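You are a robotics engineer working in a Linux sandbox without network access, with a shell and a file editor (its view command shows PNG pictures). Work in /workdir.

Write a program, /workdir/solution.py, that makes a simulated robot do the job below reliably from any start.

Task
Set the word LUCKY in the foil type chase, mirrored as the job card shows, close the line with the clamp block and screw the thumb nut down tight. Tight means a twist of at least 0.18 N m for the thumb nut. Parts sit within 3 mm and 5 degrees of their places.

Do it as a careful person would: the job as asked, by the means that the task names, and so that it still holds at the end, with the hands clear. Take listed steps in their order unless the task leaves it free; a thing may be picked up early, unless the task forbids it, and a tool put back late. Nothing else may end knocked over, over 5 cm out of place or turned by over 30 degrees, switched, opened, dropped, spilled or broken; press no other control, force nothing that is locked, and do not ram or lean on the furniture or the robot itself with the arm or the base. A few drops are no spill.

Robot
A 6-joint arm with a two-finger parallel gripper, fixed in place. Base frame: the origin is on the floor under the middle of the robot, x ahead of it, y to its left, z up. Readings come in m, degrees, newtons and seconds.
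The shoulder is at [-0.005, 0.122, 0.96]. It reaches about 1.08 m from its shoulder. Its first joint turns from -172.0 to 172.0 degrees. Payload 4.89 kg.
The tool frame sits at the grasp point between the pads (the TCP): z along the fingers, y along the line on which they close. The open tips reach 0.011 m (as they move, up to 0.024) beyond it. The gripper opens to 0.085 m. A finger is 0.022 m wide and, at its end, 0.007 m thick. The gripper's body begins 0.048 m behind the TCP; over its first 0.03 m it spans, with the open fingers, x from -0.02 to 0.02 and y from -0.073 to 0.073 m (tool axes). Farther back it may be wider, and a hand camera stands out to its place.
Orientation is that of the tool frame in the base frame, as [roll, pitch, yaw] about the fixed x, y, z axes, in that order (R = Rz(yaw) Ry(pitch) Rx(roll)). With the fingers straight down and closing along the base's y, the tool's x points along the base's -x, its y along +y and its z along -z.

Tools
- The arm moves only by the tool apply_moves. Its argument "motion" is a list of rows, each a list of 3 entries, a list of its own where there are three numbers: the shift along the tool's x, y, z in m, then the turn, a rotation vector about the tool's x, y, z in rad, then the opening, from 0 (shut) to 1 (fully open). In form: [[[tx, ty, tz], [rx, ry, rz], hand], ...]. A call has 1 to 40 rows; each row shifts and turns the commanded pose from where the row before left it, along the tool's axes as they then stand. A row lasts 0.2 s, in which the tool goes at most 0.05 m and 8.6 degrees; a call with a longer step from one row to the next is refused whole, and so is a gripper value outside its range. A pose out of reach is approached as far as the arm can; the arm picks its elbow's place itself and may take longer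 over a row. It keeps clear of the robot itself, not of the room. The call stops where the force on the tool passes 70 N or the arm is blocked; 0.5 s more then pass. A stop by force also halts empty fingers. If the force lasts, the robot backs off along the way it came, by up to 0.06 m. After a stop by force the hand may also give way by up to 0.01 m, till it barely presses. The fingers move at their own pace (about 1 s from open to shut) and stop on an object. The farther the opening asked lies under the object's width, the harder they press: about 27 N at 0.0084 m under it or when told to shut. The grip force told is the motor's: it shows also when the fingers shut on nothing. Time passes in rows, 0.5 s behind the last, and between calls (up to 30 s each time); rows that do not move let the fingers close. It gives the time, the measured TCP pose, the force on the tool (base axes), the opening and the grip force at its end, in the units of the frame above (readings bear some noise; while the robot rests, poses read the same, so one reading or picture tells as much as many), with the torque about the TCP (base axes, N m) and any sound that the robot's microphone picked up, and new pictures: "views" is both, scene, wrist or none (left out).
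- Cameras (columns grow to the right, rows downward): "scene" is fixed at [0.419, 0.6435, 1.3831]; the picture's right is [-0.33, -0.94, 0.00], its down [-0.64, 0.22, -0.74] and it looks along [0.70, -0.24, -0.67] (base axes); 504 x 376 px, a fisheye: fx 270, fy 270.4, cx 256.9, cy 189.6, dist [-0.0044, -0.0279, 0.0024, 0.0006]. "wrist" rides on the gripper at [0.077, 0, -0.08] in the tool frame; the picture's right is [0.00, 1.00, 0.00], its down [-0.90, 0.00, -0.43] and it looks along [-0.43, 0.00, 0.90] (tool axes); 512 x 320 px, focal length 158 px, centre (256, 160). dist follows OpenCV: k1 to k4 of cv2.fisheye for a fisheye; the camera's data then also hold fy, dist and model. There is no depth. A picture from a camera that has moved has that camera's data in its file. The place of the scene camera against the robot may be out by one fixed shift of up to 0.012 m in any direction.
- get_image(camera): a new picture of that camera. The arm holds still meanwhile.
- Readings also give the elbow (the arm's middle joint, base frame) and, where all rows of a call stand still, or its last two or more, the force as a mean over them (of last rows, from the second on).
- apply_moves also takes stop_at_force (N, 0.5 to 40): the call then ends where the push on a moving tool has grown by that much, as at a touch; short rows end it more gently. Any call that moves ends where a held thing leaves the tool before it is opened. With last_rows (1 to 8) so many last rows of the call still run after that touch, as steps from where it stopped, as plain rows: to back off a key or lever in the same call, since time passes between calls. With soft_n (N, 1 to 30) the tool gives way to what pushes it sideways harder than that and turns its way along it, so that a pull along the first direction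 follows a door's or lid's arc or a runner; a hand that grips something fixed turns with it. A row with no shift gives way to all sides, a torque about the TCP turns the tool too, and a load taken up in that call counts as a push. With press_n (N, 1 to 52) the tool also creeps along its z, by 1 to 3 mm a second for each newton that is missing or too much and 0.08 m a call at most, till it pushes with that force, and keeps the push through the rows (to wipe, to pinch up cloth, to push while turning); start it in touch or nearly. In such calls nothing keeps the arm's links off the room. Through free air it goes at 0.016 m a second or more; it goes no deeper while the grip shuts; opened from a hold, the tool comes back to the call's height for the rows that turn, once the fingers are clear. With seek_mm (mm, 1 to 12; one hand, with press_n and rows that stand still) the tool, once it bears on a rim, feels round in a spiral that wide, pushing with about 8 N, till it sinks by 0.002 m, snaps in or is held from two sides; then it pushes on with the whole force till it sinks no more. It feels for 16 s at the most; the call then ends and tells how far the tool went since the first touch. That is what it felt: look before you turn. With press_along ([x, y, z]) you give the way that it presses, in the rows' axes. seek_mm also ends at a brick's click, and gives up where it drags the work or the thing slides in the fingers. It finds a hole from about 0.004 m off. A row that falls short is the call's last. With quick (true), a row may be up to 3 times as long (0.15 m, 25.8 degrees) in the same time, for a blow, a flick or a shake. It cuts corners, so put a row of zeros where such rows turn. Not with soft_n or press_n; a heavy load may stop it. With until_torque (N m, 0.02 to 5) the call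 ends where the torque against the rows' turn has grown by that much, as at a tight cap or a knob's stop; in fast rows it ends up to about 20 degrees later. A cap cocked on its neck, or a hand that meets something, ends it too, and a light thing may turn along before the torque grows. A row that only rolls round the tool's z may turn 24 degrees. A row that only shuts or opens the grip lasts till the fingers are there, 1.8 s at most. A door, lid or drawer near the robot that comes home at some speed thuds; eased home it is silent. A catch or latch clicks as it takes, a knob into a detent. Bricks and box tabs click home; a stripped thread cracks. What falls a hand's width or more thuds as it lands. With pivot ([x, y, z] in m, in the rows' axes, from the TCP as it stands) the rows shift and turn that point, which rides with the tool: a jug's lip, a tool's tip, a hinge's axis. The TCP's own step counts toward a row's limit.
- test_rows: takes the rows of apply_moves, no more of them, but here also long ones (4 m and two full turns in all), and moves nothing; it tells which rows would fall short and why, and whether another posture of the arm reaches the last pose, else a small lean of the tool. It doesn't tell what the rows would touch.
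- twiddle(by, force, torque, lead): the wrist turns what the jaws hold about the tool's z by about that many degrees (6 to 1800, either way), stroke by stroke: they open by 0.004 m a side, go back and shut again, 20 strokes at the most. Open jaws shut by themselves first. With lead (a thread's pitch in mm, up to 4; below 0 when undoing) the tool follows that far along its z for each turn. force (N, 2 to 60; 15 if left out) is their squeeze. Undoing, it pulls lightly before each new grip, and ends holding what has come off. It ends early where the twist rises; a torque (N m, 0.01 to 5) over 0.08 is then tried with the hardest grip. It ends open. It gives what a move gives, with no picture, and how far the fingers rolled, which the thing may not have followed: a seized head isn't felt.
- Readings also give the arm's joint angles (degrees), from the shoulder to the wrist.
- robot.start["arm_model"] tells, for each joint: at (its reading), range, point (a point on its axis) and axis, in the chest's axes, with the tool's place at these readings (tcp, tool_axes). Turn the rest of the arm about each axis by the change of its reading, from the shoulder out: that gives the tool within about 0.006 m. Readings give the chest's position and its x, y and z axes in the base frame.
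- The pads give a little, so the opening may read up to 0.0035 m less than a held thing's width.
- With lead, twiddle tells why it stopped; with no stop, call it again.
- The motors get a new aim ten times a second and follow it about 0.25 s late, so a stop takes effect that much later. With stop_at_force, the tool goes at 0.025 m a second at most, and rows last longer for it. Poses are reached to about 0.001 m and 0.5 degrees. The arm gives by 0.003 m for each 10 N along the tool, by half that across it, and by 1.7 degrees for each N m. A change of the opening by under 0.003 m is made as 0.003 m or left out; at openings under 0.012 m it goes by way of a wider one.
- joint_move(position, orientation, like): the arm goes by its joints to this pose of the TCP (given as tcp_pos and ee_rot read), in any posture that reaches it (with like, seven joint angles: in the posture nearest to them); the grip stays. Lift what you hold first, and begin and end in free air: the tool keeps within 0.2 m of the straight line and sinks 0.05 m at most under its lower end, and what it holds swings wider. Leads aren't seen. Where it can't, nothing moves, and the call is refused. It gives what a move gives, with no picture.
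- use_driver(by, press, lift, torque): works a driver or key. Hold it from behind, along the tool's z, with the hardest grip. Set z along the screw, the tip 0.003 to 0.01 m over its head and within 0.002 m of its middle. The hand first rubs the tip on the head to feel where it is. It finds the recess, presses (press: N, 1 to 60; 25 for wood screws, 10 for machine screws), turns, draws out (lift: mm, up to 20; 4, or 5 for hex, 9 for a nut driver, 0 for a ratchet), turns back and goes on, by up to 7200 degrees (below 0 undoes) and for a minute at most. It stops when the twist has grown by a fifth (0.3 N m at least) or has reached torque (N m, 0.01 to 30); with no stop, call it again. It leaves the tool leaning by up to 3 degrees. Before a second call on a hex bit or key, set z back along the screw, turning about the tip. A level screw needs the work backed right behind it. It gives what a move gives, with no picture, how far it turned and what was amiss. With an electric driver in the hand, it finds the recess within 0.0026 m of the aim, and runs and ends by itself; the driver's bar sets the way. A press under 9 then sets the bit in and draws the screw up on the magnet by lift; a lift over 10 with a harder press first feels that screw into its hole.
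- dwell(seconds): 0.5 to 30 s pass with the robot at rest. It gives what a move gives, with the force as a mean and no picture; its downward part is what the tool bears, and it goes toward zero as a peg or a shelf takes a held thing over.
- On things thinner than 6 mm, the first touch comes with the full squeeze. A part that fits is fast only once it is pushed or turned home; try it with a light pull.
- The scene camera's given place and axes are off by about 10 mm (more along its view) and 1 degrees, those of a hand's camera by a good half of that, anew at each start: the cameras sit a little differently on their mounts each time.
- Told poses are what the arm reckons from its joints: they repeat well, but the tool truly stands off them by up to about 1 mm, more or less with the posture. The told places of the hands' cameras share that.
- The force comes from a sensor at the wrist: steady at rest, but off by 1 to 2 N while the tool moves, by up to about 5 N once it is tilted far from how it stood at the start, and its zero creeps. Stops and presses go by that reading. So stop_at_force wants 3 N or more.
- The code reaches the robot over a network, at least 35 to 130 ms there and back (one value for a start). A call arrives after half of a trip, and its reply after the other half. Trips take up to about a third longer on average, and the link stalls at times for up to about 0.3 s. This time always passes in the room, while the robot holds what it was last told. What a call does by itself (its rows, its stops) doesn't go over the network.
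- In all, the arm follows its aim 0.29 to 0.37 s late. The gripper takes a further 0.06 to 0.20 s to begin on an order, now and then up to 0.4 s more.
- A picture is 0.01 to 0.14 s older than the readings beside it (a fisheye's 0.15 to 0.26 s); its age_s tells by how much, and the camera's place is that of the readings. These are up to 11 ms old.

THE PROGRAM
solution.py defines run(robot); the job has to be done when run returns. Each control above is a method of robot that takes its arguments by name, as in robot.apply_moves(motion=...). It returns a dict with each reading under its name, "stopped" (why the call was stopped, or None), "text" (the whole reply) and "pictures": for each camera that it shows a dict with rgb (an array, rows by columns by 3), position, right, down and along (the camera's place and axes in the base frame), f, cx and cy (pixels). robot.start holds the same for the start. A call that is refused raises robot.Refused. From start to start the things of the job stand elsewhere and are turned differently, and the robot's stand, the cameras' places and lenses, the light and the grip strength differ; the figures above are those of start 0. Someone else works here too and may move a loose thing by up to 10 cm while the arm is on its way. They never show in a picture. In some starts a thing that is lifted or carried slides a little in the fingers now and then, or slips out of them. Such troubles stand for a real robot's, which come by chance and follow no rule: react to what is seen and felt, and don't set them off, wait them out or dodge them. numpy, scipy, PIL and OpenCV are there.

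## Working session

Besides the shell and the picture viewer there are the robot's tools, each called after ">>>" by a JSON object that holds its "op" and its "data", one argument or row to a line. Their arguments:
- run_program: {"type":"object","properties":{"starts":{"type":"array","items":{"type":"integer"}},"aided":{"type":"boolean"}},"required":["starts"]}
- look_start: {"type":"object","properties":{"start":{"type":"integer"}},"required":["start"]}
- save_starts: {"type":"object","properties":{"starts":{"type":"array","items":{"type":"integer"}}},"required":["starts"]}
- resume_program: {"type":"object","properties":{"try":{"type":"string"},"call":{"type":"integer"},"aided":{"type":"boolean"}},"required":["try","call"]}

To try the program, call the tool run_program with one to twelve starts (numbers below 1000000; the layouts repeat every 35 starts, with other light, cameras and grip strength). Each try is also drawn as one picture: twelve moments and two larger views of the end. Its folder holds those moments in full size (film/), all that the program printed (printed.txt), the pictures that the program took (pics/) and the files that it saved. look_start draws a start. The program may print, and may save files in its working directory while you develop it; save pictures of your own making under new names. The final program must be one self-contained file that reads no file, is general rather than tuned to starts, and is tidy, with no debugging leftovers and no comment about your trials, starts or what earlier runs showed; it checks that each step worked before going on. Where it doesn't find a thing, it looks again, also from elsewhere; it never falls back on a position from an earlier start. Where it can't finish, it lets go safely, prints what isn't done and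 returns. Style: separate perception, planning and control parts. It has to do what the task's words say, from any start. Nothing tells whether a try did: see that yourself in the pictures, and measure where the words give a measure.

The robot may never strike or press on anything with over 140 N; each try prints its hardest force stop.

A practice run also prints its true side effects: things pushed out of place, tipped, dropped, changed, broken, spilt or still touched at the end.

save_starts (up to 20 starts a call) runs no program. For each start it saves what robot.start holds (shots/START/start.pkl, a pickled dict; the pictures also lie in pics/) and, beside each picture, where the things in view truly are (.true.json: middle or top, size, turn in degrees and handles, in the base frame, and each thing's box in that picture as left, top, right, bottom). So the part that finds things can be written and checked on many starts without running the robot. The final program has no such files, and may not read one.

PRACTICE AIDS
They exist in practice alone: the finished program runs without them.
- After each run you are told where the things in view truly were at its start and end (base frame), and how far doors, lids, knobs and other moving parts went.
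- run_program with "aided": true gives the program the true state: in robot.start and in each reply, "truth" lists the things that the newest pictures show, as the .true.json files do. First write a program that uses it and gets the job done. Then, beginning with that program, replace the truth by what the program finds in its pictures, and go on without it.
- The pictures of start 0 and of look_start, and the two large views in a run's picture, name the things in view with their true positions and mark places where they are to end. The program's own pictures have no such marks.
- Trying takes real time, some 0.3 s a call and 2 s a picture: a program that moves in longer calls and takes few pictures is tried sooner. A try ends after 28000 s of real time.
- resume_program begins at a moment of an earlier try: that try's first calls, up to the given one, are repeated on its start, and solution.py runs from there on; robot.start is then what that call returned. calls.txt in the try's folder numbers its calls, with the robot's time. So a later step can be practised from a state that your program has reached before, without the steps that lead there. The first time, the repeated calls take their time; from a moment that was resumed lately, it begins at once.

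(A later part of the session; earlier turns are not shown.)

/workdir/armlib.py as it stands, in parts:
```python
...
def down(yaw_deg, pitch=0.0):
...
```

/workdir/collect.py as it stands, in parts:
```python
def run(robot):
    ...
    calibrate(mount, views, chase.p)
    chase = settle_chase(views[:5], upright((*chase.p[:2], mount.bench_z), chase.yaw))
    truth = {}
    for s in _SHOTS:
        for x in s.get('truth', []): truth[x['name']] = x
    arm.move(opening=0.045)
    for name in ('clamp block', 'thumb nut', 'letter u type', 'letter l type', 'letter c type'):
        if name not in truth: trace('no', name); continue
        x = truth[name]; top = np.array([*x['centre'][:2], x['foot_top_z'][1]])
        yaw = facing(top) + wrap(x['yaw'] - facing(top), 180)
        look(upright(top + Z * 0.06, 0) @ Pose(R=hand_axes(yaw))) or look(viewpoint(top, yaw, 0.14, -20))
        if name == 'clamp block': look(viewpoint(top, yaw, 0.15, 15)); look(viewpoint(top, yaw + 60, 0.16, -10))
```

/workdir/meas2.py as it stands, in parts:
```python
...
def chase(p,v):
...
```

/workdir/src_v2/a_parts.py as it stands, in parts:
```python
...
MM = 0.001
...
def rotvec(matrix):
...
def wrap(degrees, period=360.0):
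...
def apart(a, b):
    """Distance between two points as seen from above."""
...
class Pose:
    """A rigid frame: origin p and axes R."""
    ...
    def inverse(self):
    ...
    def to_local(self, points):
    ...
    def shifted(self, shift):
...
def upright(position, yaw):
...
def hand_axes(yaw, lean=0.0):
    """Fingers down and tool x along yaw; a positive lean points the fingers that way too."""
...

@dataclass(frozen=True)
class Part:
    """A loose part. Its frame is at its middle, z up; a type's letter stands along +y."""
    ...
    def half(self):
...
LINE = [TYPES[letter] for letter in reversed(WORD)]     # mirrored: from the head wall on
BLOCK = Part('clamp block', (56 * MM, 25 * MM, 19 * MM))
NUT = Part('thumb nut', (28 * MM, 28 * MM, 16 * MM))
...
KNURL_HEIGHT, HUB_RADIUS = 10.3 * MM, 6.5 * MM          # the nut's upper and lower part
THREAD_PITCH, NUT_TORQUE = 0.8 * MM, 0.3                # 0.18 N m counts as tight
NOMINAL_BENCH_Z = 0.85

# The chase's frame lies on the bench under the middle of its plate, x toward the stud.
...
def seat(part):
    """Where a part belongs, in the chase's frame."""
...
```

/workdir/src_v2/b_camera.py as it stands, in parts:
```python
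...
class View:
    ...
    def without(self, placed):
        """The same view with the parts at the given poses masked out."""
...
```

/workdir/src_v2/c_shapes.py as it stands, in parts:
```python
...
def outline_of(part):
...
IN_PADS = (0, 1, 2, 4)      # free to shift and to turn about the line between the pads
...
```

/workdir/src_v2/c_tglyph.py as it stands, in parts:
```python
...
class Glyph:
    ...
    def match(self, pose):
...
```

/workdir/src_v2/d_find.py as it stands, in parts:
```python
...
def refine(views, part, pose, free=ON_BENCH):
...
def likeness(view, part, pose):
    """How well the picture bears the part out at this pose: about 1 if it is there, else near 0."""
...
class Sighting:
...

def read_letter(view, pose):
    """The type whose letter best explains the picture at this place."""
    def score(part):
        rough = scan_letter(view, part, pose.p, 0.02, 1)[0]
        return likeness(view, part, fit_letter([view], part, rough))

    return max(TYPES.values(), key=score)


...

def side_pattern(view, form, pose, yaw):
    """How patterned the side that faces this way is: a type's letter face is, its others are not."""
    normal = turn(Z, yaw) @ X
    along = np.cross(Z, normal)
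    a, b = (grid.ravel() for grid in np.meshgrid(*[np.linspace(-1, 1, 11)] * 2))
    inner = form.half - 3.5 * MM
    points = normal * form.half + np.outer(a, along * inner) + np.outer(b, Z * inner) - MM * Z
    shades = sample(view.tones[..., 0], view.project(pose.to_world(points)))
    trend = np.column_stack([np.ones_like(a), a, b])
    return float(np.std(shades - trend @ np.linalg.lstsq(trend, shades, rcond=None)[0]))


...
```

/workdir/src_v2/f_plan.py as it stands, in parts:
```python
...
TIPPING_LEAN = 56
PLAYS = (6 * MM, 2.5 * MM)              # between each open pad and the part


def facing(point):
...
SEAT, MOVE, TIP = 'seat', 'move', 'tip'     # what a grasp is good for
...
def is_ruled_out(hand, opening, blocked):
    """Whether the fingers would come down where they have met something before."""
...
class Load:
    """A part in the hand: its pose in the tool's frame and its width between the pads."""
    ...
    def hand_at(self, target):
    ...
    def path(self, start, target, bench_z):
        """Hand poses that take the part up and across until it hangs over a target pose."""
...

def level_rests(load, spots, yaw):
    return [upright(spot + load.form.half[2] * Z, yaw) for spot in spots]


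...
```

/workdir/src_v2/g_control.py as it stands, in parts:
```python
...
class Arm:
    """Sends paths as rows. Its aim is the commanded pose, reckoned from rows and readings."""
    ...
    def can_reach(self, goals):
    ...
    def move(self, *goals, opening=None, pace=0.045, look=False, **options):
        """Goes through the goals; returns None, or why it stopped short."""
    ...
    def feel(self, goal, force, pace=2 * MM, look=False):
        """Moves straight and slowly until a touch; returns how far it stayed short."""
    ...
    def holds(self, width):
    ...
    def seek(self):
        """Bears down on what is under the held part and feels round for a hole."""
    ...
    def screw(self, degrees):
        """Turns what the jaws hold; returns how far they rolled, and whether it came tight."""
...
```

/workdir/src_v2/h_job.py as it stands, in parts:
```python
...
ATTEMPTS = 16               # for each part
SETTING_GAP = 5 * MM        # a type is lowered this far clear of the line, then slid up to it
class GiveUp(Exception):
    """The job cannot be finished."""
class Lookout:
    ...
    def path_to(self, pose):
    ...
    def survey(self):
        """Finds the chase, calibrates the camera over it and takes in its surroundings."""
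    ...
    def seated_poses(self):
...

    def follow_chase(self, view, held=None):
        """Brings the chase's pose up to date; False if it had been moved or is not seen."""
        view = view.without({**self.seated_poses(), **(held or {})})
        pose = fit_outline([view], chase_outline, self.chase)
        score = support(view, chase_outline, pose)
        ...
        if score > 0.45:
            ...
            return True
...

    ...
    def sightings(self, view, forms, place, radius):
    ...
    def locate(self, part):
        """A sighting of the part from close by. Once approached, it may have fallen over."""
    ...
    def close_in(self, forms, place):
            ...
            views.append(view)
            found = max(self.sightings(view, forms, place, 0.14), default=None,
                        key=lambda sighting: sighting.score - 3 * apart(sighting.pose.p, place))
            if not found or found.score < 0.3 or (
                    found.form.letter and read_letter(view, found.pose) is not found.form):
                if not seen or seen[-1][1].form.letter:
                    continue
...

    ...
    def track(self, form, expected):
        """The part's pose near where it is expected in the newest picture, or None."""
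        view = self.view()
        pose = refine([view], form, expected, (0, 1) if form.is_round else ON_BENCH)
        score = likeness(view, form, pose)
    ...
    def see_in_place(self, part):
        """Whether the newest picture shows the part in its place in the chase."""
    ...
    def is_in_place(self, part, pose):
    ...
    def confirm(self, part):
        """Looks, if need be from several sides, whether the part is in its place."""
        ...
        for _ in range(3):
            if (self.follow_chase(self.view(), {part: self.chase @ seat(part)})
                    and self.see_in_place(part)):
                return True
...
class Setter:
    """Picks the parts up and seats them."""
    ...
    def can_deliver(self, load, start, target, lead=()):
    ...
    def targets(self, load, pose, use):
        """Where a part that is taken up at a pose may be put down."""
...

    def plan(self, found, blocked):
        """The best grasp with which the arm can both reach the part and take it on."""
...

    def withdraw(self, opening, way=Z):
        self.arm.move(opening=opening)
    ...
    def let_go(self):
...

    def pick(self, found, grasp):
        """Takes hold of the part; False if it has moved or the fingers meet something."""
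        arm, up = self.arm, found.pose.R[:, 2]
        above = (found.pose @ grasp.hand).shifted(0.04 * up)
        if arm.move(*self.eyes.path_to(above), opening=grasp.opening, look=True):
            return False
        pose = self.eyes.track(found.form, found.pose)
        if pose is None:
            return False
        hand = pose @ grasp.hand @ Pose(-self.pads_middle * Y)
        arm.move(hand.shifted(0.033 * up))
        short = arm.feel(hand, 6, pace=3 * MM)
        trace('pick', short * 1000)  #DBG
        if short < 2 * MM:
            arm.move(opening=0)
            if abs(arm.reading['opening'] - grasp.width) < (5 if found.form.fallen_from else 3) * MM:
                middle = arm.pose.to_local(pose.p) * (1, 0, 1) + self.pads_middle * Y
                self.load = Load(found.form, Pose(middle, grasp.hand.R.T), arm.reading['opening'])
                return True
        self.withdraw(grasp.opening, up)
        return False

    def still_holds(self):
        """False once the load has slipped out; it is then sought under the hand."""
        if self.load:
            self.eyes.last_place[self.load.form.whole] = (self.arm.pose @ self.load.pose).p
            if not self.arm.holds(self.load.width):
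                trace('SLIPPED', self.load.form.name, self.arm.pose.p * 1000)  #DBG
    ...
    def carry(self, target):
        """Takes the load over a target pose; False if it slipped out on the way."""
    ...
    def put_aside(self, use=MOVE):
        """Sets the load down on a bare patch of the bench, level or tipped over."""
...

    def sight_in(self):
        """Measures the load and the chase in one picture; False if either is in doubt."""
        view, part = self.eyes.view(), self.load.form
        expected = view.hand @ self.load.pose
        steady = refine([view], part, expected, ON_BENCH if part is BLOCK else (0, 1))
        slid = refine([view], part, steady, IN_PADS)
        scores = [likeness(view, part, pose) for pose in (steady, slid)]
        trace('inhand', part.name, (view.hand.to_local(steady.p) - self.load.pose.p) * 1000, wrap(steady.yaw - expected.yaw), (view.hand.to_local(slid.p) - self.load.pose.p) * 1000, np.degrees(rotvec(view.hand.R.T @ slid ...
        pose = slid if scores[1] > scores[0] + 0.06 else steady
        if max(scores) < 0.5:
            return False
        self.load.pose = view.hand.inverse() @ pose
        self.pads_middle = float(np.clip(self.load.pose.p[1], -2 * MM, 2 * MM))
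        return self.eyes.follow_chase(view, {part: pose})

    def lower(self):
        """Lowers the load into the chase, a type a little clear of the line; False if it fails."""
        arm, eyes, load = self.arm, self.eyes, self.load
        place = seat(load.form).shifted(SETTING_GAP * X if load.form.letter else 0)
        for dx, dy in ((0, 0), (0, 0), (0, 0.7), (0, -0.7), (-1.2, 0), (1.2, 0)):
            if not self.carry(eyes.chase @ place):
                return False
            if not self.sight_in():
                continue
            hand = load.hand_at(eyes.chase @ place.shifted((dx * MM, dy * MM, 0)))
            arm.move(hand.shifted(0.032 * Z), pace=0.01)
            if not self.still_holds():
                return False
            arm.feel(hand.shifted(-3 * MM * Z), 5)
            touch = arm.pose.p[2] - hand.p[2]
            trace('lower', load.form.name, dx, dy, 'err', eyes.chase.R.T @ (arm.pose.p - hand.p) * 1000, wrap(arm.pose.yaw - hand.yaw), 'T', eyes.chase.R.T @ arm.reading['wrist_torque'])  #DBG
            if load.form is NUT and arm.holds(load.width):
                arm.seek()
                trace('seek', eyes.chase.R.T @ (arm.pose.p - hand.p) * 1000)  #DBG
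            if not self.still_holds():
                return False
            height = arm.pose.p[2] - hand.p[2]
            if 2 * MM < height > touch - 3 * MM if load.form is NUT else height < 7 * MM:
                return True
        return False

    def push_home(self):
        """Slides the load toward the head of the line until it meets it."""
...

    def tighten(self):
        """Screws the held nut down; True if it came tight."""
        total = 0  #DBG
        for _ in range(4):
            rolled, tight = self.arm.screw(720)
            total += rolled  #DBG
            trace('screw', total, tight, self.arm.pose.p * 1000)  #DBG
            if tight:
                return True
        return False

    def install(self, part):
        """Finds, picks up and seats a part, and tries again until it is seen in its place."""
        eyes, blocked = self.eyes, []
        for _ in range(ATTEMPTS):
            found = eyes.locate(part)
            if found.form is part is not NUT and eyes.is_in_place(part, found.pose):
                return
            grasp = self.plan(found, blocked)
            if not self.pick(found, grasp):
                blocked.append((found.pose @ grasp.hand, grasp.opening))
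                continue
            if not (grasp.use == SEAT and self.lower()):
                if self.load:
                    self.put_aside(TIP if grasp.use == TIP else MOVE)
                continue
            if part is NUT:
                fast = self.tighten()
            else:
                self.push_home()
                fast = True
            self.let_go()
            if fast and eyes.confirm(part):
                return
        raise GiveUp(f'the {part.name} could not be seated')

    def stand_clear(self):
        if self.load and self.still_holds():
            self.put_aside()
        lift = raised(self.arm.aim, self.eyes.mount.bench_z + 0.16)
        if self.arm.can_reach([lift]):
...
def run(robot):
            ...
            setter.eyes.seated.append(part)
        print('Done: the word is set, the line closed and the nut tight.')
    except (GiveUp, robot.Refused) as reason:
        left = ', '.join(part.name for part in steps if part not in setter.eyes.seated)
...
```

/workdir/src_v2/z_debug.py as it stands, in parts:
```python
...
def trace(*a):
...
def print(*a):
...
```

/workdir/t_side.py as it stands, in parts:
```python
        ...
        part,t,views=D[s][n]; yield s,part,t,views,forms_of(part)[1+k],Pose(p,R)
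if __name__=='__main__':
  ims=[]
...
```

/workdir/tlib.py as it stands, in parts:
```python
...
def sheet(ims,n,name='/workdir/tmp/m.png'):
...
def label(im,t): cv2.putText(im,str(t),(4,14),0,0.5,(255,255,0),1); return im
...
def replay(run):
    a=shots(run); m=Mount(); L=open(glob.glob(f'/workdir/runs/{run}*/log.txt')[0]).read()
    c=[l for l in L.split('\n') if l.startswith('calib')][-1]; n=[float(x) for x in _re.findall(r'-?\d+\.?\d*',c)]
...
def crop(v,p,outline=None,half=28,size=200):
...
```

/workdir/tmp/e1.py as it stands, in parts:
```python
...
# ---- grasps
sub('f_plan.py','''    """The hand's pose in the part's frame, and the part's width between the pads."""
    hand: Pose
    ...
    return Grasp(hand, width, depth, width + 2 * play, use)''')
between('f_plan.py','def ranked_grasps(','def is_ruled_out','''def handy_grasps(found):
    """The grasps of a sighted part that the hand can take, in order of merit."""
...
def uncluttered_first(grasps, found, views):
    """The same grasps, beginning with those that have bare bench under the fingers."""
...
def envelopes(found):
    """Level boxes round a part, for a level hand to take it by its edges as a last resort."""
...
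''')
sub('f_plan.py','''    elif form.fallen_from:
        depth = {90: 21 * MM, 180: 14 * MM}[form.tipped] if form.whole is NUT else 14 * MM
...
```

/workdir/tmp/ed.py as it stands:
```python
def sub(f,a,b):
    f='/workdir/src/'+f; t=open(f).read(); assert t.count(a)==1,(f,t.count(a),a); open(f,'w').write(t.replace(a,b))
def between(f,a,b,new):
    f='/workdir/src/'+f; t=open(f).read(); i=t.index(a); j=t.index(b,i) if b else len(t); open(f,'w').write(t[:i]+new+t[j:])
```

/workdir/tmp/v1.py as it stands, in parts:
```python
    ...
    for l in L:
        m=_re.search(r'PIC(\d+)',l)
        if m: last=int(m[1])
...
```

```bash
cd /workdir && python - <<'E'
t=open('tmp/e1.py').read()
t=t[:t.index("sub('f_plan.py','''    elif form.fallen_from:")]
t+='''
between('f_plan.py','def pinch(','    tips = np.array([shift','''+"'''"+'''def pinch_depth(form, use):
    """How far the fingertips go under the part's top."""
    if form.tipped == ASKEW:
        return form.half[2] + 3 * MM
    if form.fallen_from:
        return 21 * MM if form.whole is NUT and not form.is_round else 14 * MM
    return 7 * MM if form is BLOCK and use == SEAT else 10.8 * MM


def pinch(form, yaw, lean, shift, play, use):
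    """A grasp with the pads over the part's upper half, shifted along the part's x."""
    axes, depth = hand_axes(yaw, lean), pinch_depth(form, use)
    width = form.size[1] if yaw % 180 == 0 or form.is_round else form.size[0]
'''+"''')\n"
open('tmp/e1.py','w').write(t)
E
python tmp/e1.py && cat > tmp/e2.py <<'E'
import sys; sys.path.insert(0,'tmp')
from ed import *
sub('a_parts.py','''@dataclass(frozen=True)
class Part:''','''ASKEW = 45      # in place of a tipping angle: the shape is only a level box round the part


@dataclass(frozen=True)
class Part:''')
sub('a_parts.py',"THREAD_PITCH, NUT_TORQUE = 0.8 * MM, 0.3                # 0.18 N m counts as tight\n",
"THREAD_PITCH, NUT_TORQUE = 0.8 * MM, 0.3                # 0.18 N m counts as tight\nLEAST_RUN = 1000                                        # a nut that binds sooner sits askew\n")
# stickiness
sub('h_job.py','''            found = max(self.sightings(view, forms, place, 0.14), default=None,
                        key=lambda sighting: sighting.score - 3 * apart(sighting.pose.p, place))
            if not found or found.score < 0.3 or (
                    found.form.letter and read_letter(view, found.pose) is not found.form):
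''','''            found = likeliest(self.sightings(view, forms, place, 0.14), place)
            if not found or (found.form.letter and read_letter(view, found.pose) is not found.form):
''')
sub('d_find.py','''def read_letter(''','''def likeliest(found, place):
    """The best of the credible sightings, or None; one right at the place goes before others."""
    def merit(sighting):
        distance = apart(sighting.pose.p, place)
        return sighting.score - 3 * distance + 0.5 * (distance < 0.025)

    return max((sighting for sighting in found if sighting.score > 0.3), key=merit, default=None)


def read_letter(''')
sub('h_job.py','''        view = self.view()
        pose = refine([view], form, expected, (0, 1)''','''        if form.tipped == ASKEW:
            return expected
        view = self.view()
        pose = refine([view], form, expected, (0, 1)''')
between('h_job.py','    def plan(','    def withdraw','''    def can_use(self, found, grasp):
        """Whether the arm can both reach the part with this grasp and take it on."""
        pose = found.pose
        hand, load = pose @ grasp.hand, Load(found.form, grasp.hand.inverse(), grasp.width)
        fetch = self.eyes.path_to(hand.shifted(0.04 * pose.R[:, 2])) + [hand]
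        return self.arm.can_reach(fetch) and any(self.can_deliver(load, pose, target, fetch)
                                                 for target in self.targets(load, pose, grasp.use))

    def plan(self, sighting, blocked, wary):
        """The shape to take hold of, and the best grasp of it that is not yet ruled out."""
        underside = sighting.pose.p[2] - sighting.form.half[2]
        for found in (sighting, *envelopes(sighting)):
            grasps = handy_grasps(found)
            if wary and underside < self.eyes.mount.bench_z + MM:
                grasps = uncluttered_first(grasps, found, self.eyes.close_views)
            for grasp in grasps:
                if (not is_ruled_out(found.pose @ grasp.hand, grasp.opening, blocked)
                        and self.can_use(found, grasp)):
                    trace('plan', found.form.name, found.form.tipped, found.pose.p * 1000, round(found.pose.tilt), grasp.use, grasp.hand.p * 1000, wrap(grasp.hand.yaw + 180), np.degrees(np.arcsin(grasp.hand.R[2, 0])), grasp.opening)  #DBG
                    return found, grasp
        raise GiveUp(f'the {sighting.form.name} cannot be reached')

''')
between('h_job.py','    def pick(','    def still_holds','''    def pick(self, found, grasp):
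        """Takes hold of the part. Returns what the hold is good for, or None if there is none."""
        arm, up = self.arm, found.pose.R[:, 2]
        above = (found.pose @ grasp.hand).shifted(0.04 * up)
        if arm.move(*self.eyes.path_to(above), opening=grasp.opening, look=True):
            return None
        pose = self.eyes.track(found.form, found.pose)
        if pose is None:
            return None
        hand = pose @ grasp.hand @ Pose(-self.pads_middle * Y)
        arm.move(hand.shifted(0.033 * up))
        short = arm.feel(hand, 6, pace=3 * MM)
        trace('pick', short * 1000)  #DBG
        if short < grasp.depth - LEAST_OVERLAP:
            use = grasp.use if short < 2 * MM else MOVE
            if short >= 2 * MM:
                arm.move(arm.aim.shifted(MM * up))
            arm.move(opening=0)
            width = arm.reading['opening']
            if 10 * MM < width < grasp.width + 5 * MM:
                middle = arm.pose.to_local(pose.p) * (1, 0, 1) + self.pads_middle * Y
                self.load = Load(found.form, Pose(middle, grasp.hand.R.T), width)
                return use if abs(width - grasp.width) < (3 if use == SEAT else 5) * MM else MOVE
        self.withdraw(grasp.opening, up)
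        return None

''')
sub('f_plan.py',"PLAYS = (6 * MM, 2.5 * MM)              # between each open pad and the part\n",
"PLAYS = (6 * MM, 2.5 * MM)              # between each open pad and the part\nLEAST_OVERLAP = 4.5 * MM                # of the pads over the part\n")
sub('h_job.py','''        if max(scores) < 0.5:
            return False
        self.load.pose''','''        if max(scores) < 0.5:
            return False
        self.load.pose''')
between('h_job.py','            if load.form is NUT and arm.holds','    def push_home','''            if load.form is NUT and arm.holds(load.width):
                arm.seek()
                trace('seek', eyes.chase.R.T @ (arm.pose.p - hand.p) * 1000)  #DBG
            if not self.still_holds():
                return False
            if has_landed(load.form, touch, arm.pose.p[2] - hand.p[2]):
                return True
        return False

''')
sub('f_plan.py','''def level_rests(''','''def has_landed(part, touch, height):
    """Whether a part went in, by its height over its seat at the first touch and at the end."""
    if part is NUT:
        return height > max(2 * MM, touch - 3 * MM)     # beside the stud it sinks onto the block
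    return height < 7 * MM


def level_rests(''')
between('h_job.py','    def tighten(','    def stand_clear','''    def tighten(self):
        """Screws the held nut down. If it binds early or not at all, takes it off again."""
        run = 0
        for _ in range(4):
            rolled, tight = self.arm.screw(720)
            run += rolled
            trace('screw', run, tight, self.arm.pose.p * 1000)  #DBG
            if tight:
                break
        if tight and run > LEAST_RUN:
            return True
        for _ in range(5):
            self.arm.screw(-720)
            if self.arm.holds(self.load.width):
                return False
        self.let_go()
        raise GiveUp('the thumb nut is stuck on the stud')

    def fasten(self):
        """Brings the lowered load home and lets it go; True if it is then in its place."""
        part = self.load.form
        if part is not NUT:
            self.push_home()
        elif not self.tighten():
            return False
        self.let_go()
        return self.eyes.confirm(part) or part is NUT

    def install(self, part):
        """Finds, picks up and seats a part, and tries again until it is in its place."""
        blocked, wary = [], True
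        for _ in range(ATTEMPTS):
            found = self.eyes.locate(part)
            if found.form in (*LINE, BLOCK) and self.eyes.is_in_place(part, found.pose):
                return
            found, grasp = self.plan(found, blocked, wary)
            use = self.pick(found, grasp)
            if use is None:
                blocked.append((found.pose @ grasp.hand, grasp.opening))
            elif use == SEAT and self.lower() and self.fasten():
                return
            elif self.load:
                self.put_aside(TIP if use == TIP else MOVE)
                wary = False
        raise GiveUp(f'the {part.name} could not be seated')

''')
E
python tmp/e2.py && sed -i 's/ranked_grasps/handy_grasps/' t_fall.py; cat > tmp/x_nut.py <<'E'
_screw = Arm.screw
_cnt = [0]
def _early(s, deg):
    r = _screw(s, deg); _cnt[0] += 1
    trace('twiddle text', s.reading['text'][-300:].replace('\n', ' | '))
    return (r[0], True) if _cnt[0] == 1 else r
Arm.screw = _early
_run0 = run
def run(robot):
    setter = Setter(robot)
    setter.eyes.survey()
    for part in (BLOCK, NUT):
        setter.install(part); setter.eyes.seated.append(part)
    setter.stand_clear()
E
python build.py dev tmp/x_nut.py
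```

```text
1693 lines
```

>>> {"op": "run_program", "data": {
  "starts": [2],
  "aided": true
}}

```text
start 2: the program crashed; ended at 290 s after 68 calls; force stops 0; side effects: none; picture: runs/019_start2/film.png
truly, at the start (base frame, m): letter y type middle [0.738, 0.215, 0.872], turned -136.0 degrees; letter k type middle [0.863, 0.246, 0.872], turned -136.0 degrees; letter c type middle [0.819, 0.292, 0.872], turned -136.0 degrees; letter u type middle [0.694, 0.261, 0.872], turned -136.0 degrees; letter l type middle [0.782, 0.168, 0.872], turned -136.0 degrees; clamp block middle [0.414, -0.15, 0.859], turned -88.0 degrees; thumb nut middle [0.562, 0.144, 0.858], turned 173.0 degrees
truly, at the end (base frame, m): letter y type middle [0.738, 0.215, 0.872], turned -136.0 degrees; letter k type middle [0.863, 0.246, 0.872], turned -136.0 degrees; letter c type middle [0.819, 0.292, 0.872], turned -136.0 degrees; letter u type middle [0.694, 0.261, 0.872], turned -136.0 degrees; letter l type middle [0.782, 0.168, 0.872], turned -136.0 degrees; clamp block middle [0.59, 0.06, 0.875], turned -135.0 degrees; thumb nut middle [0.581, 0.051, 0.898], turned 135.0 degrees; type chase middle [0.623, 0.092, 0.87], turned -135.0 degrees; job card middle [0.704, -0.019, 0.875], turned -135.0 degrees; star bow middle [0.841, -0.021, 0.862], turned 45.0 degrees; letter t type middle [0.823, 0.207, 0.872], turned -136.0 degrees; type board middle [0.778, 0.253, 0.855], turned -136.0 degrees; gift box middle [0.721, -0.226, 0.878], turned -135.0 degrees; letter v type middle [0.775, 0.338, 0.872], turned -136.0 degrees; star bow middle [0.905, -0.085, 0.862], turned 45.0 degrees; gift box lid middle [0.622, -0.325, 0.86], turned -135.0 degrees
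truly, parts that move: jewel case lid turns from 0 (shut) to 98 (open) degrees: -0 at the start, -0 to -0 on the way, -0 at the end; ribbon winder reel table turns from 0 (shut) to 360 (open) degrees: 0 at the start, 0 to 0 on the way, 0 at the end
Traceback (most recent call last):
  File "solution.py", line 1688, in run
    _run(_Recorder(robot))
    ~~~~^^^^^^^^^^^^^^^^^^
  File "solution.py", line 1655, in run
    setter.install(part); setter.eyes.seated.append(part)
    ~~~~~~~~~~~~~~^^^^^^
  File "solution.py", line 1614, in install
    elif use == SEAT and self.lower() and self.fasten():
                                          ~~~~~~~~~~~^^
  File "solution.py", line 1598, in fasten
    elif not self.tighten():
             ~~~~~~~~~~~~^^
  File "solution.py", line 1591, in tighten
    raise GiveUp('the thumb nut is stuck on the stud')
<run_path>.GiveUp: the thumb nut is stuck on the stud
```

```bash
cd /workdir && grep -E 'twidd|^screw|^seek|^lower' runs/019_start2/log.txt | cut -c1-330 | sed -E 's/twiddle text.*chest axes[^|]*//' 
```

```text
lower clamp block 0 0 err [-0.09  0.27  0.2 ] 0.095 T [-0.03  0.08  0.01]
lower thumb nut 0 0 err [0.69 0.1  5.51] 0.062 T [-0.06  0.07  0.01]
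seek [0.83 0.1  5.51]
   #61 twidd 0 t 174.9 [579.7  49.6 919.8] [179.4  -4.2  44.9] F [-0.6 -0.4  0.3] T [ 0.06 -0.08  0.01] op 40.7  fingers rolled: 720.0 strokes: 5
| fingers rolled: 720.0 | strokes: 
screw 720.0 True [579.7  49.6 919.8]
   #62 twidd 0 t 232.5 [580.4  50.  923. ] [ 179.8    4.2 -135.2] F [-0.6 -0.3  0.7] T [ 0.04 -0.06  0.02] op 40.7  fingers rolled: -720.0 strokes: 5
| fingers rolled: -720.0 | strokes: 
   #63 twidd 0 t 280.1 [577.5  47.2 930.7] [175.6   0.5 145. ] F [-0.4  0.   0.7] T [-0.02 -0.05  0.01] op 0.0  fingers rolled: -460.0 strokes: 4 stopped: the grip shut on nothing
| fingers rolled: -460.0 | strokes: 4 | stopped: the grip shut on nothin
   #64 twidd 0 t 282.4 [577.5  47.1 930.8] [175.6   0.6 145. ] F [-0.3 -0.1  0.5] T [-0.01 -0.04  0.01] op 0.0  fingers rolled: 0.0 strokes: 0 stopped: the jaws are shut, and hold nothing
| fingers rolled: 0.0 | strokes: 0 | stopped: the jaws are shut, and hold nothin
   #65 twidd 0 t 284.6 [577.5  47.1 930.8] [175.6   0.6 145. ] F [-0.4 -0.1  0.7] T [-0.01 -0.05  0.01] op 0.0  fingers rolled: 0.0 strokes: 0 stopped: the jaws are shut, and hold nothing
| fingers rolled: 0.0 | strokes: 0 | stopped: the jaws are shut, and hold nothin
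   #66 twidd 0 t 286.8 [577.5  47.1 930.8] [175.6   0.6 145. ] F [-0.3  0.2  0.5] T [-0.04 -0.03  0.01] op 0.0  fingers rolled: 0.0 strokes: 0 stopped: the jaws are shut, and hold nothing
| fingers rolled: 0.0 | strokes: 0 | stopped: the jaws are shut, and hold nothin
```

```bash
cd /workdir && grep -E -A12 '^plan thumb' runs/019_start2/log.txt | cut -c1-230 | head -30; grep -h -E '^inhand (thumb|clamp)' runs/0*/log.txt | cut -c1-200
```

```text
plan thumb nut 0 [561.85 143.42 858.28] 0 seat [ 0.   0.  20.8] 0.0 0.0 0.04
   #53 apply 28 t 107.1 [561.9 143.3 918.3] [-179.9    0.1   11.6] F [ 0.1 -0.5  0.8] T [0.07 0.02 0.01] op 41.1 PIC22
track thumb nut [0.18 0.06 0.  ] 0.0 1.038
   #54 apply 2 t 108.3 [562.  143.3 912.4] [-179.9    0.1   11.6] F [ 0.  -0.7  0.5] T [0.11 0.   0.01] op 41.1 
   #55 apply 13 t 111.6 [562.4 142.8 879.4] [-179.9    0.1   11.6] F [ 0.2 -1.   0.5] T [0.15 0.03 0.02] op 41.1 
pick 0.319
   #56 apply 1 t 113.2 [562.4 142.7 879.5] [-179.9    0.1   11.6] F [ 0.4 -1.1  0.7] T [0.14 0.07 0.02] op 27.3 
   #57 apply 31 t 120.1 [580.   49.6 941.5] [-179.8    0.  -134.9] F [ 0.  -0.5 -0.5] T [0.07 0.01 0.  ] op 27.3 PIC23
inhand thumb nut [1.95 0.01 0.  ] 0.0 [ 2.83  0.16 -0.94] [ 0.    3.63 -0.  ] [0.93 1.16]
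follow [ 0.06 -0.22  0.  ] -0.066 0.722
   #58 apply 2 t 121.3 [580.7  50.8 945.3] [-179.8    3.8 -135. ] F [-0.6 -0.3 -0.8] T [ 0.06 -0.08  0.01] op 27.3 
   #59 apply 19 t 125.1 [580.8  50.3 919.2] [-179.8    3.8 -135. ] F [-0.7 -0.6  0.7] T [ 0.09 -0.01  0.01] op 27.3  FSTOP
lower thumb nut 0 0 err [0.69 0.1  5.51] 0.062 T [-0.06  0.07  0.01]
inhand clamp block [-0.15 -1.28  0.  ] 0.073 [-0.14 -1.26  0.  ] [-0.    0.62  0.07] [0.99 0.99]
inhand thumb nut [ 2.15 -0.91 -0.  ] 0.0 [ 3.74 -0.86  2.06] [ 0.   -3.28  0.  ] [0.83 0.82]
inhand clamp block [-1.59  0.57  0.28] 0.251 [-1.56  0.56 -1.38] [-0.05 -2.47 -0.25] [0.93 0.97]
inhand thumb nut [ 0.1  -0.53  0.  ] 0.0 [ 1.64 -0.16 -1.87] [0.   3.57 0.  ] [0.92 0.86]
inhand clamp block [-0.57 -4.78 -0.  ] -5.419 [-7.3  -5.89  7.6 ] [ 0.22 -4.74  5.42] [0.15 0.25]
inhand clamp block [-0.6  -4.67 -0.  ] -5.234 [-7.76 -6.02  8.27] [ 0.25 -5.44  5.23] [0.14 0.25]
inhand clamp block [-0.7  -2.04 -0.  ] -0.117 [-7.96 -4.22  8.5 ] [ 0.01 -5.37  0.12] [0.17 0.32]
inhand clamp block [-0.71 -1.86 -0.  ] -0.287 [-7.83 -4.36  8.34] [ 0.01 -5.26  0.29] [0.19 0.32]
inhand clamp block [-0.93 -2.19 -0.  ] -0.141 [-8.97 -4.71  9.44] [ 0.01 -6.13  0.14] [0.18 0.3 ]
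inhand clamp block [-0.94 -2.18 -0.  ] -0.107 [-8.87 -4.62  9.3 ] [ 0.01 -6.03  0.11] [0.18 0.3 ]
inhand clamp block [-0.09  0.51  0.  ] 0.019 [-0.31  0.55  0.46] [ 0.    0.19 -0.02] [1.07 1.09]
inhand thumb nut [ 0.38 -0.69 -0.  ] 0.0 [ 1.69 -0.74 -1.72] [ 0.    3.44 -0.  ] [0.82 0.89]
inhand clamp block [-1.06  0.12  0.  ] 0.285 [-1.36  0.11  0.37] [-0.   -0.91 -0.29] [0.84 0.87]
inhand thumb nut [ 2.87  1.99 -0.  ] 0.0 [2.76 1.96 0.09] [ 1.78 -0.    0.  ] [1.09 1.04]
inhand clamp block [ 0.22 -0.71  0.  ] -0.077 [-0.06 -0.66  0.29] [ 0.   -0.16  0.08] [1.06 1.06]
inhand thumb nut [1.95 0.01 0.  ] 0.0 [ 2.83  0.16 -0.94] [ 0.    3.63 -0.  ] [0.93 1.16]
```

```bash
cd /workdir && cat > t_hand.py <<'E'
from tlib import *
import re
def inhand(run, what):
    a,V=replay(run); L=open(glob.glob(f'/workdir/runs/{run}*/log.txt')[0]).read().split('\n'); last=None; out=[]
    for l in L:
        m=re.search(r'PIC(\d+)',l)
        if m: last=int(m[1])
        m=re.match(r'inhand (.*?) \[',l)
        if m and any(w in m[1] for w in what):
            t=[t for t in a[last].get('truth',[]) if t['name'].startswith(m[1].lower())]
            if t: out.append((m[1],last,V(last),t[0],l))
    return out
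if __name__=='__main__':
    for run in sys.argv[2:]:
        for n,i,v,t,l in inhand(run,sys.argv[1].split(',')):
            print(run,i,v.hand.to_local(np.array(t['centre']))*1000,t.get('tilt'),t['foot_top_z'],'|',l[:130])
E
python t_hand.py thumb,clamp 019_start2 016_start0 016_start5 018_start12 014_start1
```

```text
019_start2 18 [-10.61  -0.1   26.56] 1 [0.912, 0.932] | inhand clamp block [ 0.22 -0.71  0.  ] -0.077 [-0.06 -0.66  0.29] [ 0.   -0.16  0.08] [1.06 1.06]
019_start2 23 [ 0.43 -0.35 21.5 ] 0 [0.912, 0.928] | inhand thumb nut [1.95 0.01 0.  ] 0.0 [ 2.83  0.16 -0.94] [ 0.    3.63 -0.  ] [0.93 1.16]
016_start0 43 [ 8.22  0.34 26.27] 0 [0.912, 0.931] | inhand clamp block [-1.59  0.57  0.28] 0.251 [-1.56  0.56 -1.38] [-0.05 -2.47 -0.25] [0.93 0.97]
016_start0 49 [-0.89 -0.56 19.99] 0 [0.911, 0.927] | inhand thumb nut [ 0.1  -0.53  0.  ] 0.0 [ 1.64 -0.16 -1.87] [0.   3.57 0.  ] [0.92 0.86]
016_start5 47 [-11.1   -0.24  26.6 ] 0 [0.912, 0.931] | inhand clamp block [-0.57 -4.78 -0.  ] -5.419 [-7.3  -5.89  7.6 ] [ 0.22 -4.74  5.42] [0.15 0.25]
016_start5 48 [-11.1   -0.24  26.9 ] 0 [0.913, 0.932] | inhand clamp block [-0.6  -4.67 -0.  ] -5.234 [-7.76 -6.02  8.27] [ 0.25 -5.44  5.23] [0.14 0.25]
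016_start5 49 [-11.1   -0.34  27.3 ] 0 [0.912, 0.931] | inhand clamp block [-0.7  -2.04 -0.  ] -0.117 [-7.96 -4.22  8.5 ] [ 0.01 -5.37  0.12] [0.17 0.32]
016_start5 50 [-11.1   -0.34  26.3 ] 0 [0.912, 0.931] | inhand clamp block [-0.71 -1.86 -0.  ] -0.287 [-7.83 -4.36  8.34] [ 0.01 -5.26  0.29] [0.19 0.32]
016_start5 51 [-11.1   -0.24  26.7 ] 0 [0.912, 0.932] | inhand clamp block [-0.93 -2.19 -0.  ] -0.141 [-8.97 -4.71  9.44] [ 0.01 -6.13  0.14] [0.18 0.3 ]
016_start5 52 [-11.1   -0.24  26.7 ] 0 [0.912, 0.931] | inhand clamp block [-0.94 -2.18 -0.  ] -0.107 [-8.87 -4.62  9.3 ] [ 0.01 -6.03  0.11] [0.18 0.3 ]
016_start5 61 [-0.94  0.36 26.9 ] 0 [0.912, 0.932] | inhand clamp block [-0.09  0.51  0.  ] 0.019 [-0.31  0.55  0.46] [ 0.    0.19 -0.02] [1.07 1.09]
016_start5 67 [-0.82 -0.56 21.1 ] 0 [0.912, 0.928] | inhand thumb nut [ 0.38 -0.69 -0.  ] 0.0 [ 1.69 -0.74 -1.72] [ 0.    3.44 -0.  ] [0.82 0.89]
018_start12 116 [-1.25 -0.03 27.19] 180 [0.912, 0.931] | inhand clamp block [-1.06  0.12  0.  ] 0.285 [-1.36  0.11  0.37] [-0.   -0.91 -0.29] [0.84 0.87]
018_start12 128 [ 2.09  0.1  20.4 ] 1 [0.912, 0.929] | inhand thumb nut [ 2.87  1.99 -0.  ] 0.0 [2.76 1.96 0.09] [ 1.78 -0.    0.  ] [1.09 1.04]
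014_start1 43 [ 8.81 -0.15 25.48] 0 [0.912, 0.931] | inhand clamp block [-0.15 -1.28  0.  ] 0.073 [-0.14 -1.26  0.  ] [-0.    0.62  0.07] [0.99 0.99]
014_start1 50 [ 0.67  0.22 19.71] 1 [0.912, 0.929] | inhand thumb nut [ 2.15 -0.91 -0.  ] 0.0 [ 3.74 -0.86  2.06] [ 0.   -3.28  0.  ] [0.83 0.82]
```

```bash
cd /workdir && cat > tmp/v1.py <<'E'
from t_hand import *
ims=[]
for run in ('019_start2','016_start0','016_start5','018_start12','014_start1'):
    for n,i,v,t,l in inhand(run,['thumb','clamp']):
        if run=='016_start5' and i in(48,49,50,52): continue
        part=NUT if 'thumb' in n else BLOCK
        p=upright(t['centre'],t['yaw'])
        im=crop(v,p,None,half=48,size=280); im2=crop(v,p,outline_of(part),half=48,size=280)
        ims.append(np.vstack([label(im,f'{run} {i} {likeness(v,part,p):.2f}'),im2]))
sheet(ims,6)
E
python -c "exec(open('tmp/v1.py').read())"
```

```text
(no output)
```

View /workdir/tmp/m.png

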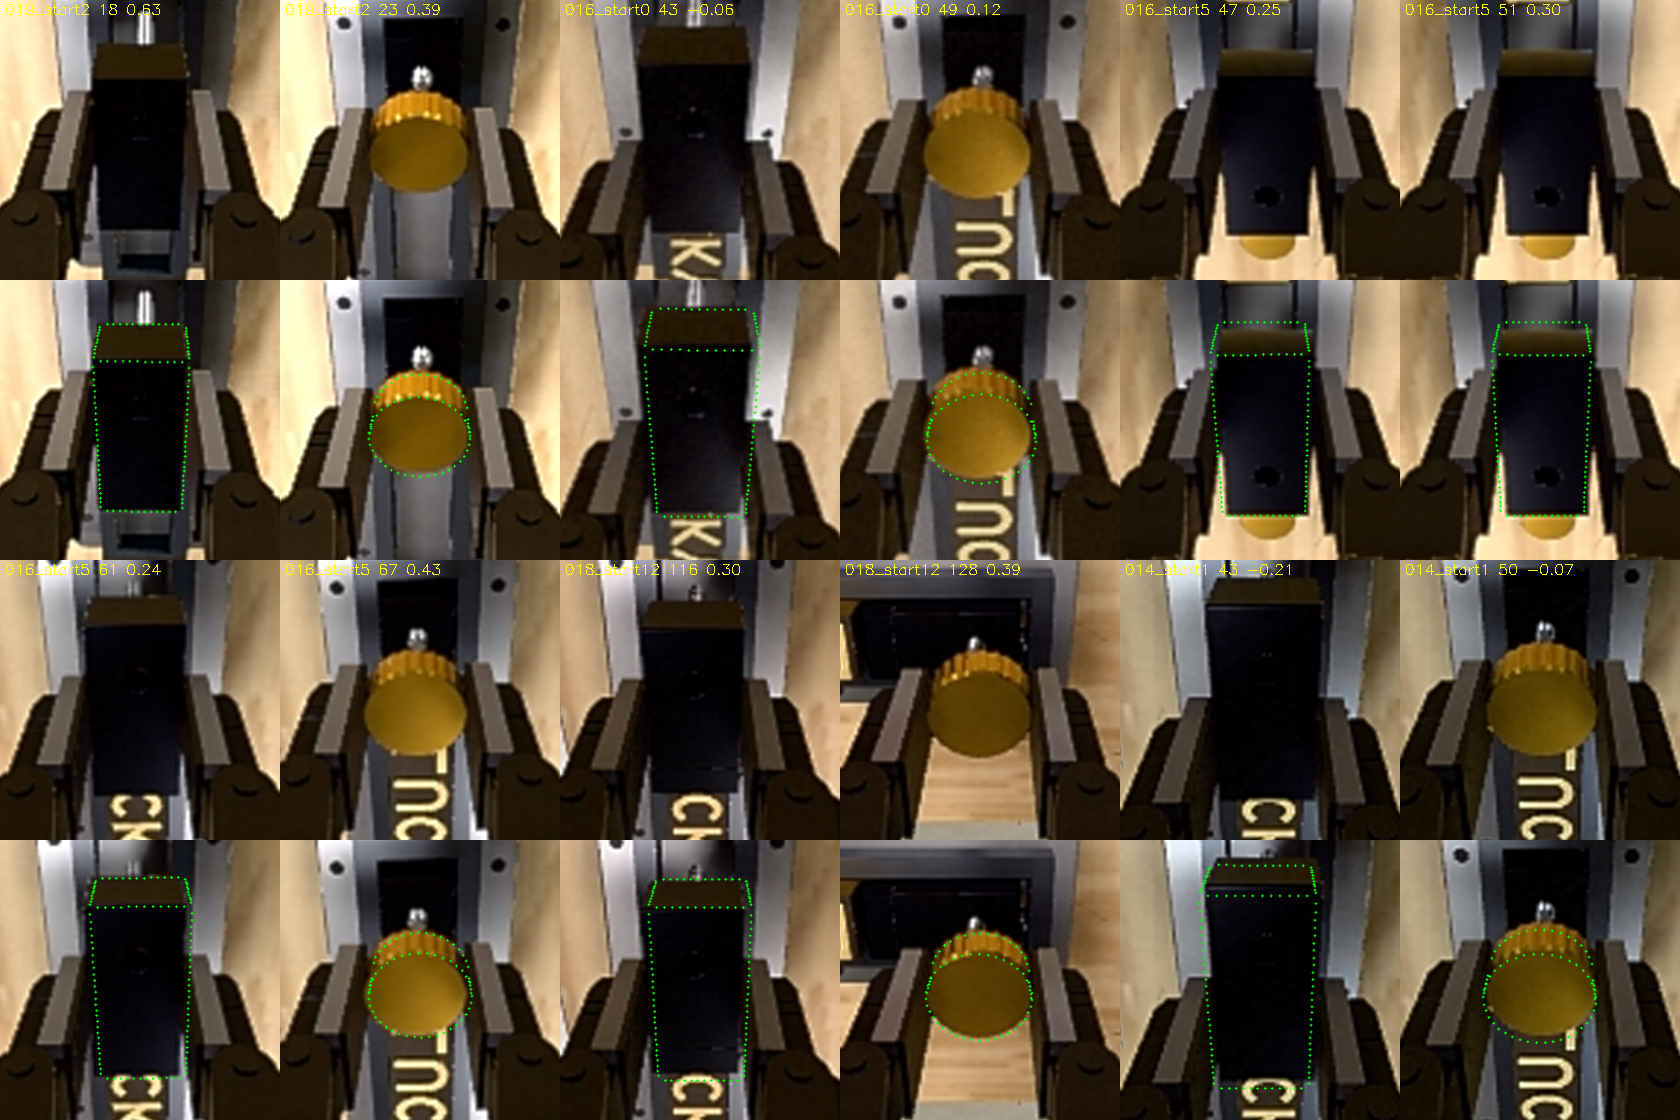

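```bash
cd /workdir && cat > tmp/e3.py <<'E'
import sys; sys.path.insert(0,'tmp')
from ed import *
sub('d_find.py','''def side_pattern(''','''def sight_held(view, part, expected):
    """A held part near where it is expected; it counts as turned only if that fits far better."""
    pose = refine([view], part, expected, (0, 1))
    steady = Sighting(part, pose, likeness(view, part, pose))
    if part is NUT:
        return steady
    pose = refine([view], part, pose, IN_PADS)
    slid = Sighting(part, pose, likeness(view, part, pose))
    return slid if slid.score > steady.score + 0.06 else steady


def side_pattern(''')
between('h_job.py','    def sight_in(','    def push_home','''    def sight_in(self):
        """Measures the load in the hand; False for a type whose letter does not show there."""
        view, load = self.eyes.view(), self.load
        found = sight_held(view, load.form, view.hand @ load.pose)
        trace('inhand', load.form.name, (view.hand.to_local(found.pose.p) - load.pose.p) * 1000, np.degrees(rotvec(view.hand.R.T @ found.pose.R @ load.pose.R.T)), found.score)  #DBG
        if found.score < 0.5:
            return not load.form.letter
        load.pose = view.hand.inverse() @ found.pose
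        self.pads_middle = float(np.clip(load.pose.p[1], -2 * MM, 2 * MM))
        return True

    def lower(self):
        """Lowers the load into the chase, a type a little clear of the line; False if it fails."""
        arm, eyes, load = self.arm, self.eyes, self.load
        place = seat(load.form).shifted(SETTING_GAP * X if load.form.letter else 0)
        for dx, dy in ((0, 0), (0, 0), (0, 0.7), (0, -0.7), (-1.2, 0), (1.2, 0), (-2.4, 0), (2.4, 0)):
            if not (self.carry(eyes.chase @ place) and self.sight_in()):
                return False
            if not eyes.follow_chase({load.form: arm.pose @ load.pose}):
                continue
            hand = load.hand_at(eyes.chase @ place.shifted((dx * MM, dy * MM, 0)))
            arm.move(hand.shifted(0.032 * Z), pace=0.01)
            if not self.still_holds():
                return False
            arm.feel(hand.shifted(-3 * MM * Z), 5)
            touch = arm.pose.p[2] - hand.p[2]
            trace('lower', load.form.name, dx, dy, 'err', eyes.chase.R.T @ (arm.pose.p - hand.p) * 1000, wrap(arm.pose.yaw - hand.yaw), 'T', eyes.chase.R.T @ arm.reading['wrist_torque'])  #DBG
            if load.form is NUT and arm.holds(load.width):
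                arm.seek()
                trace('seek', eyes.chase.R.T @ (arm.pose.p - hand.p) * 1000)  #DBG
            if not self.still_holds():
                return False
            if has_landed(load.form, touch, arm.pose.p[2] - hand.p[2]):
                return True
        return False

''')
sub('h_job.py','''    def follow_chase(self, view, held=None):
        """Brings the chase's pose up to date; False if it had been moved or is not seen."""
        view = view.without({**self.seated_poses(), **(held or {})})''','''    def follow_chase(self, in_the_way):
        """Updates the chase's pose from the newest picture; False if that took further looks."""
        view = self.view().without({**self.seated_poses(), **in_the_way})''')
sub('h_job.py','''            if (self.follow_chase(self.view(), {part: self.chase @ seat(part)})
                    and self.see_in_place(part)):''','''            if self.follow_chase({part: self.chase @ seat(part)}) and self.see_in_place(part):''')
between('h_job.py','    def tighten(','    def install','''    def tighten(self):
        """Screws the held nut down. If it binds early or not at all, undoes it again."""
        run = 0
        for _ in range(4):
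            rolled, tight = self.arm.screw(720)
            run += rolled
            trace('screw', run, tight, self.arm.pose.p * 1000)  #DBG
            if tight:
                break
        if tight and run > LEAST_RUN:
            return True
        self.arm.screw(-min(run + 360, 1800))
        return False

    def fasten(self):
        """Brings the lowered load home and lets it go; True if it is then in its place."""
        part = self.load.form
        if part is NUT:
            tight = self.tighten()
            self.let_go()
            self.eyes.confirm(part)  #DBG
            return tight
        self.push_home()
        self.let_go()
        return self.eyes.confirm(part)

''')
sub('h_job.py','''        print('Done: the word is set, the line closed and the nut tight.')
''','''        amiss = ', '.join(part.name for part in steps if not setter.eyes.confirm(part))
        print(f'Not seen in place at the end: {amiss}.' if amiss
              else 'Done: the word is set, the line closed and the nut tight.')
''')
E
python tmp/e3.py && python build.py dev
```

```text
1684 lines
```

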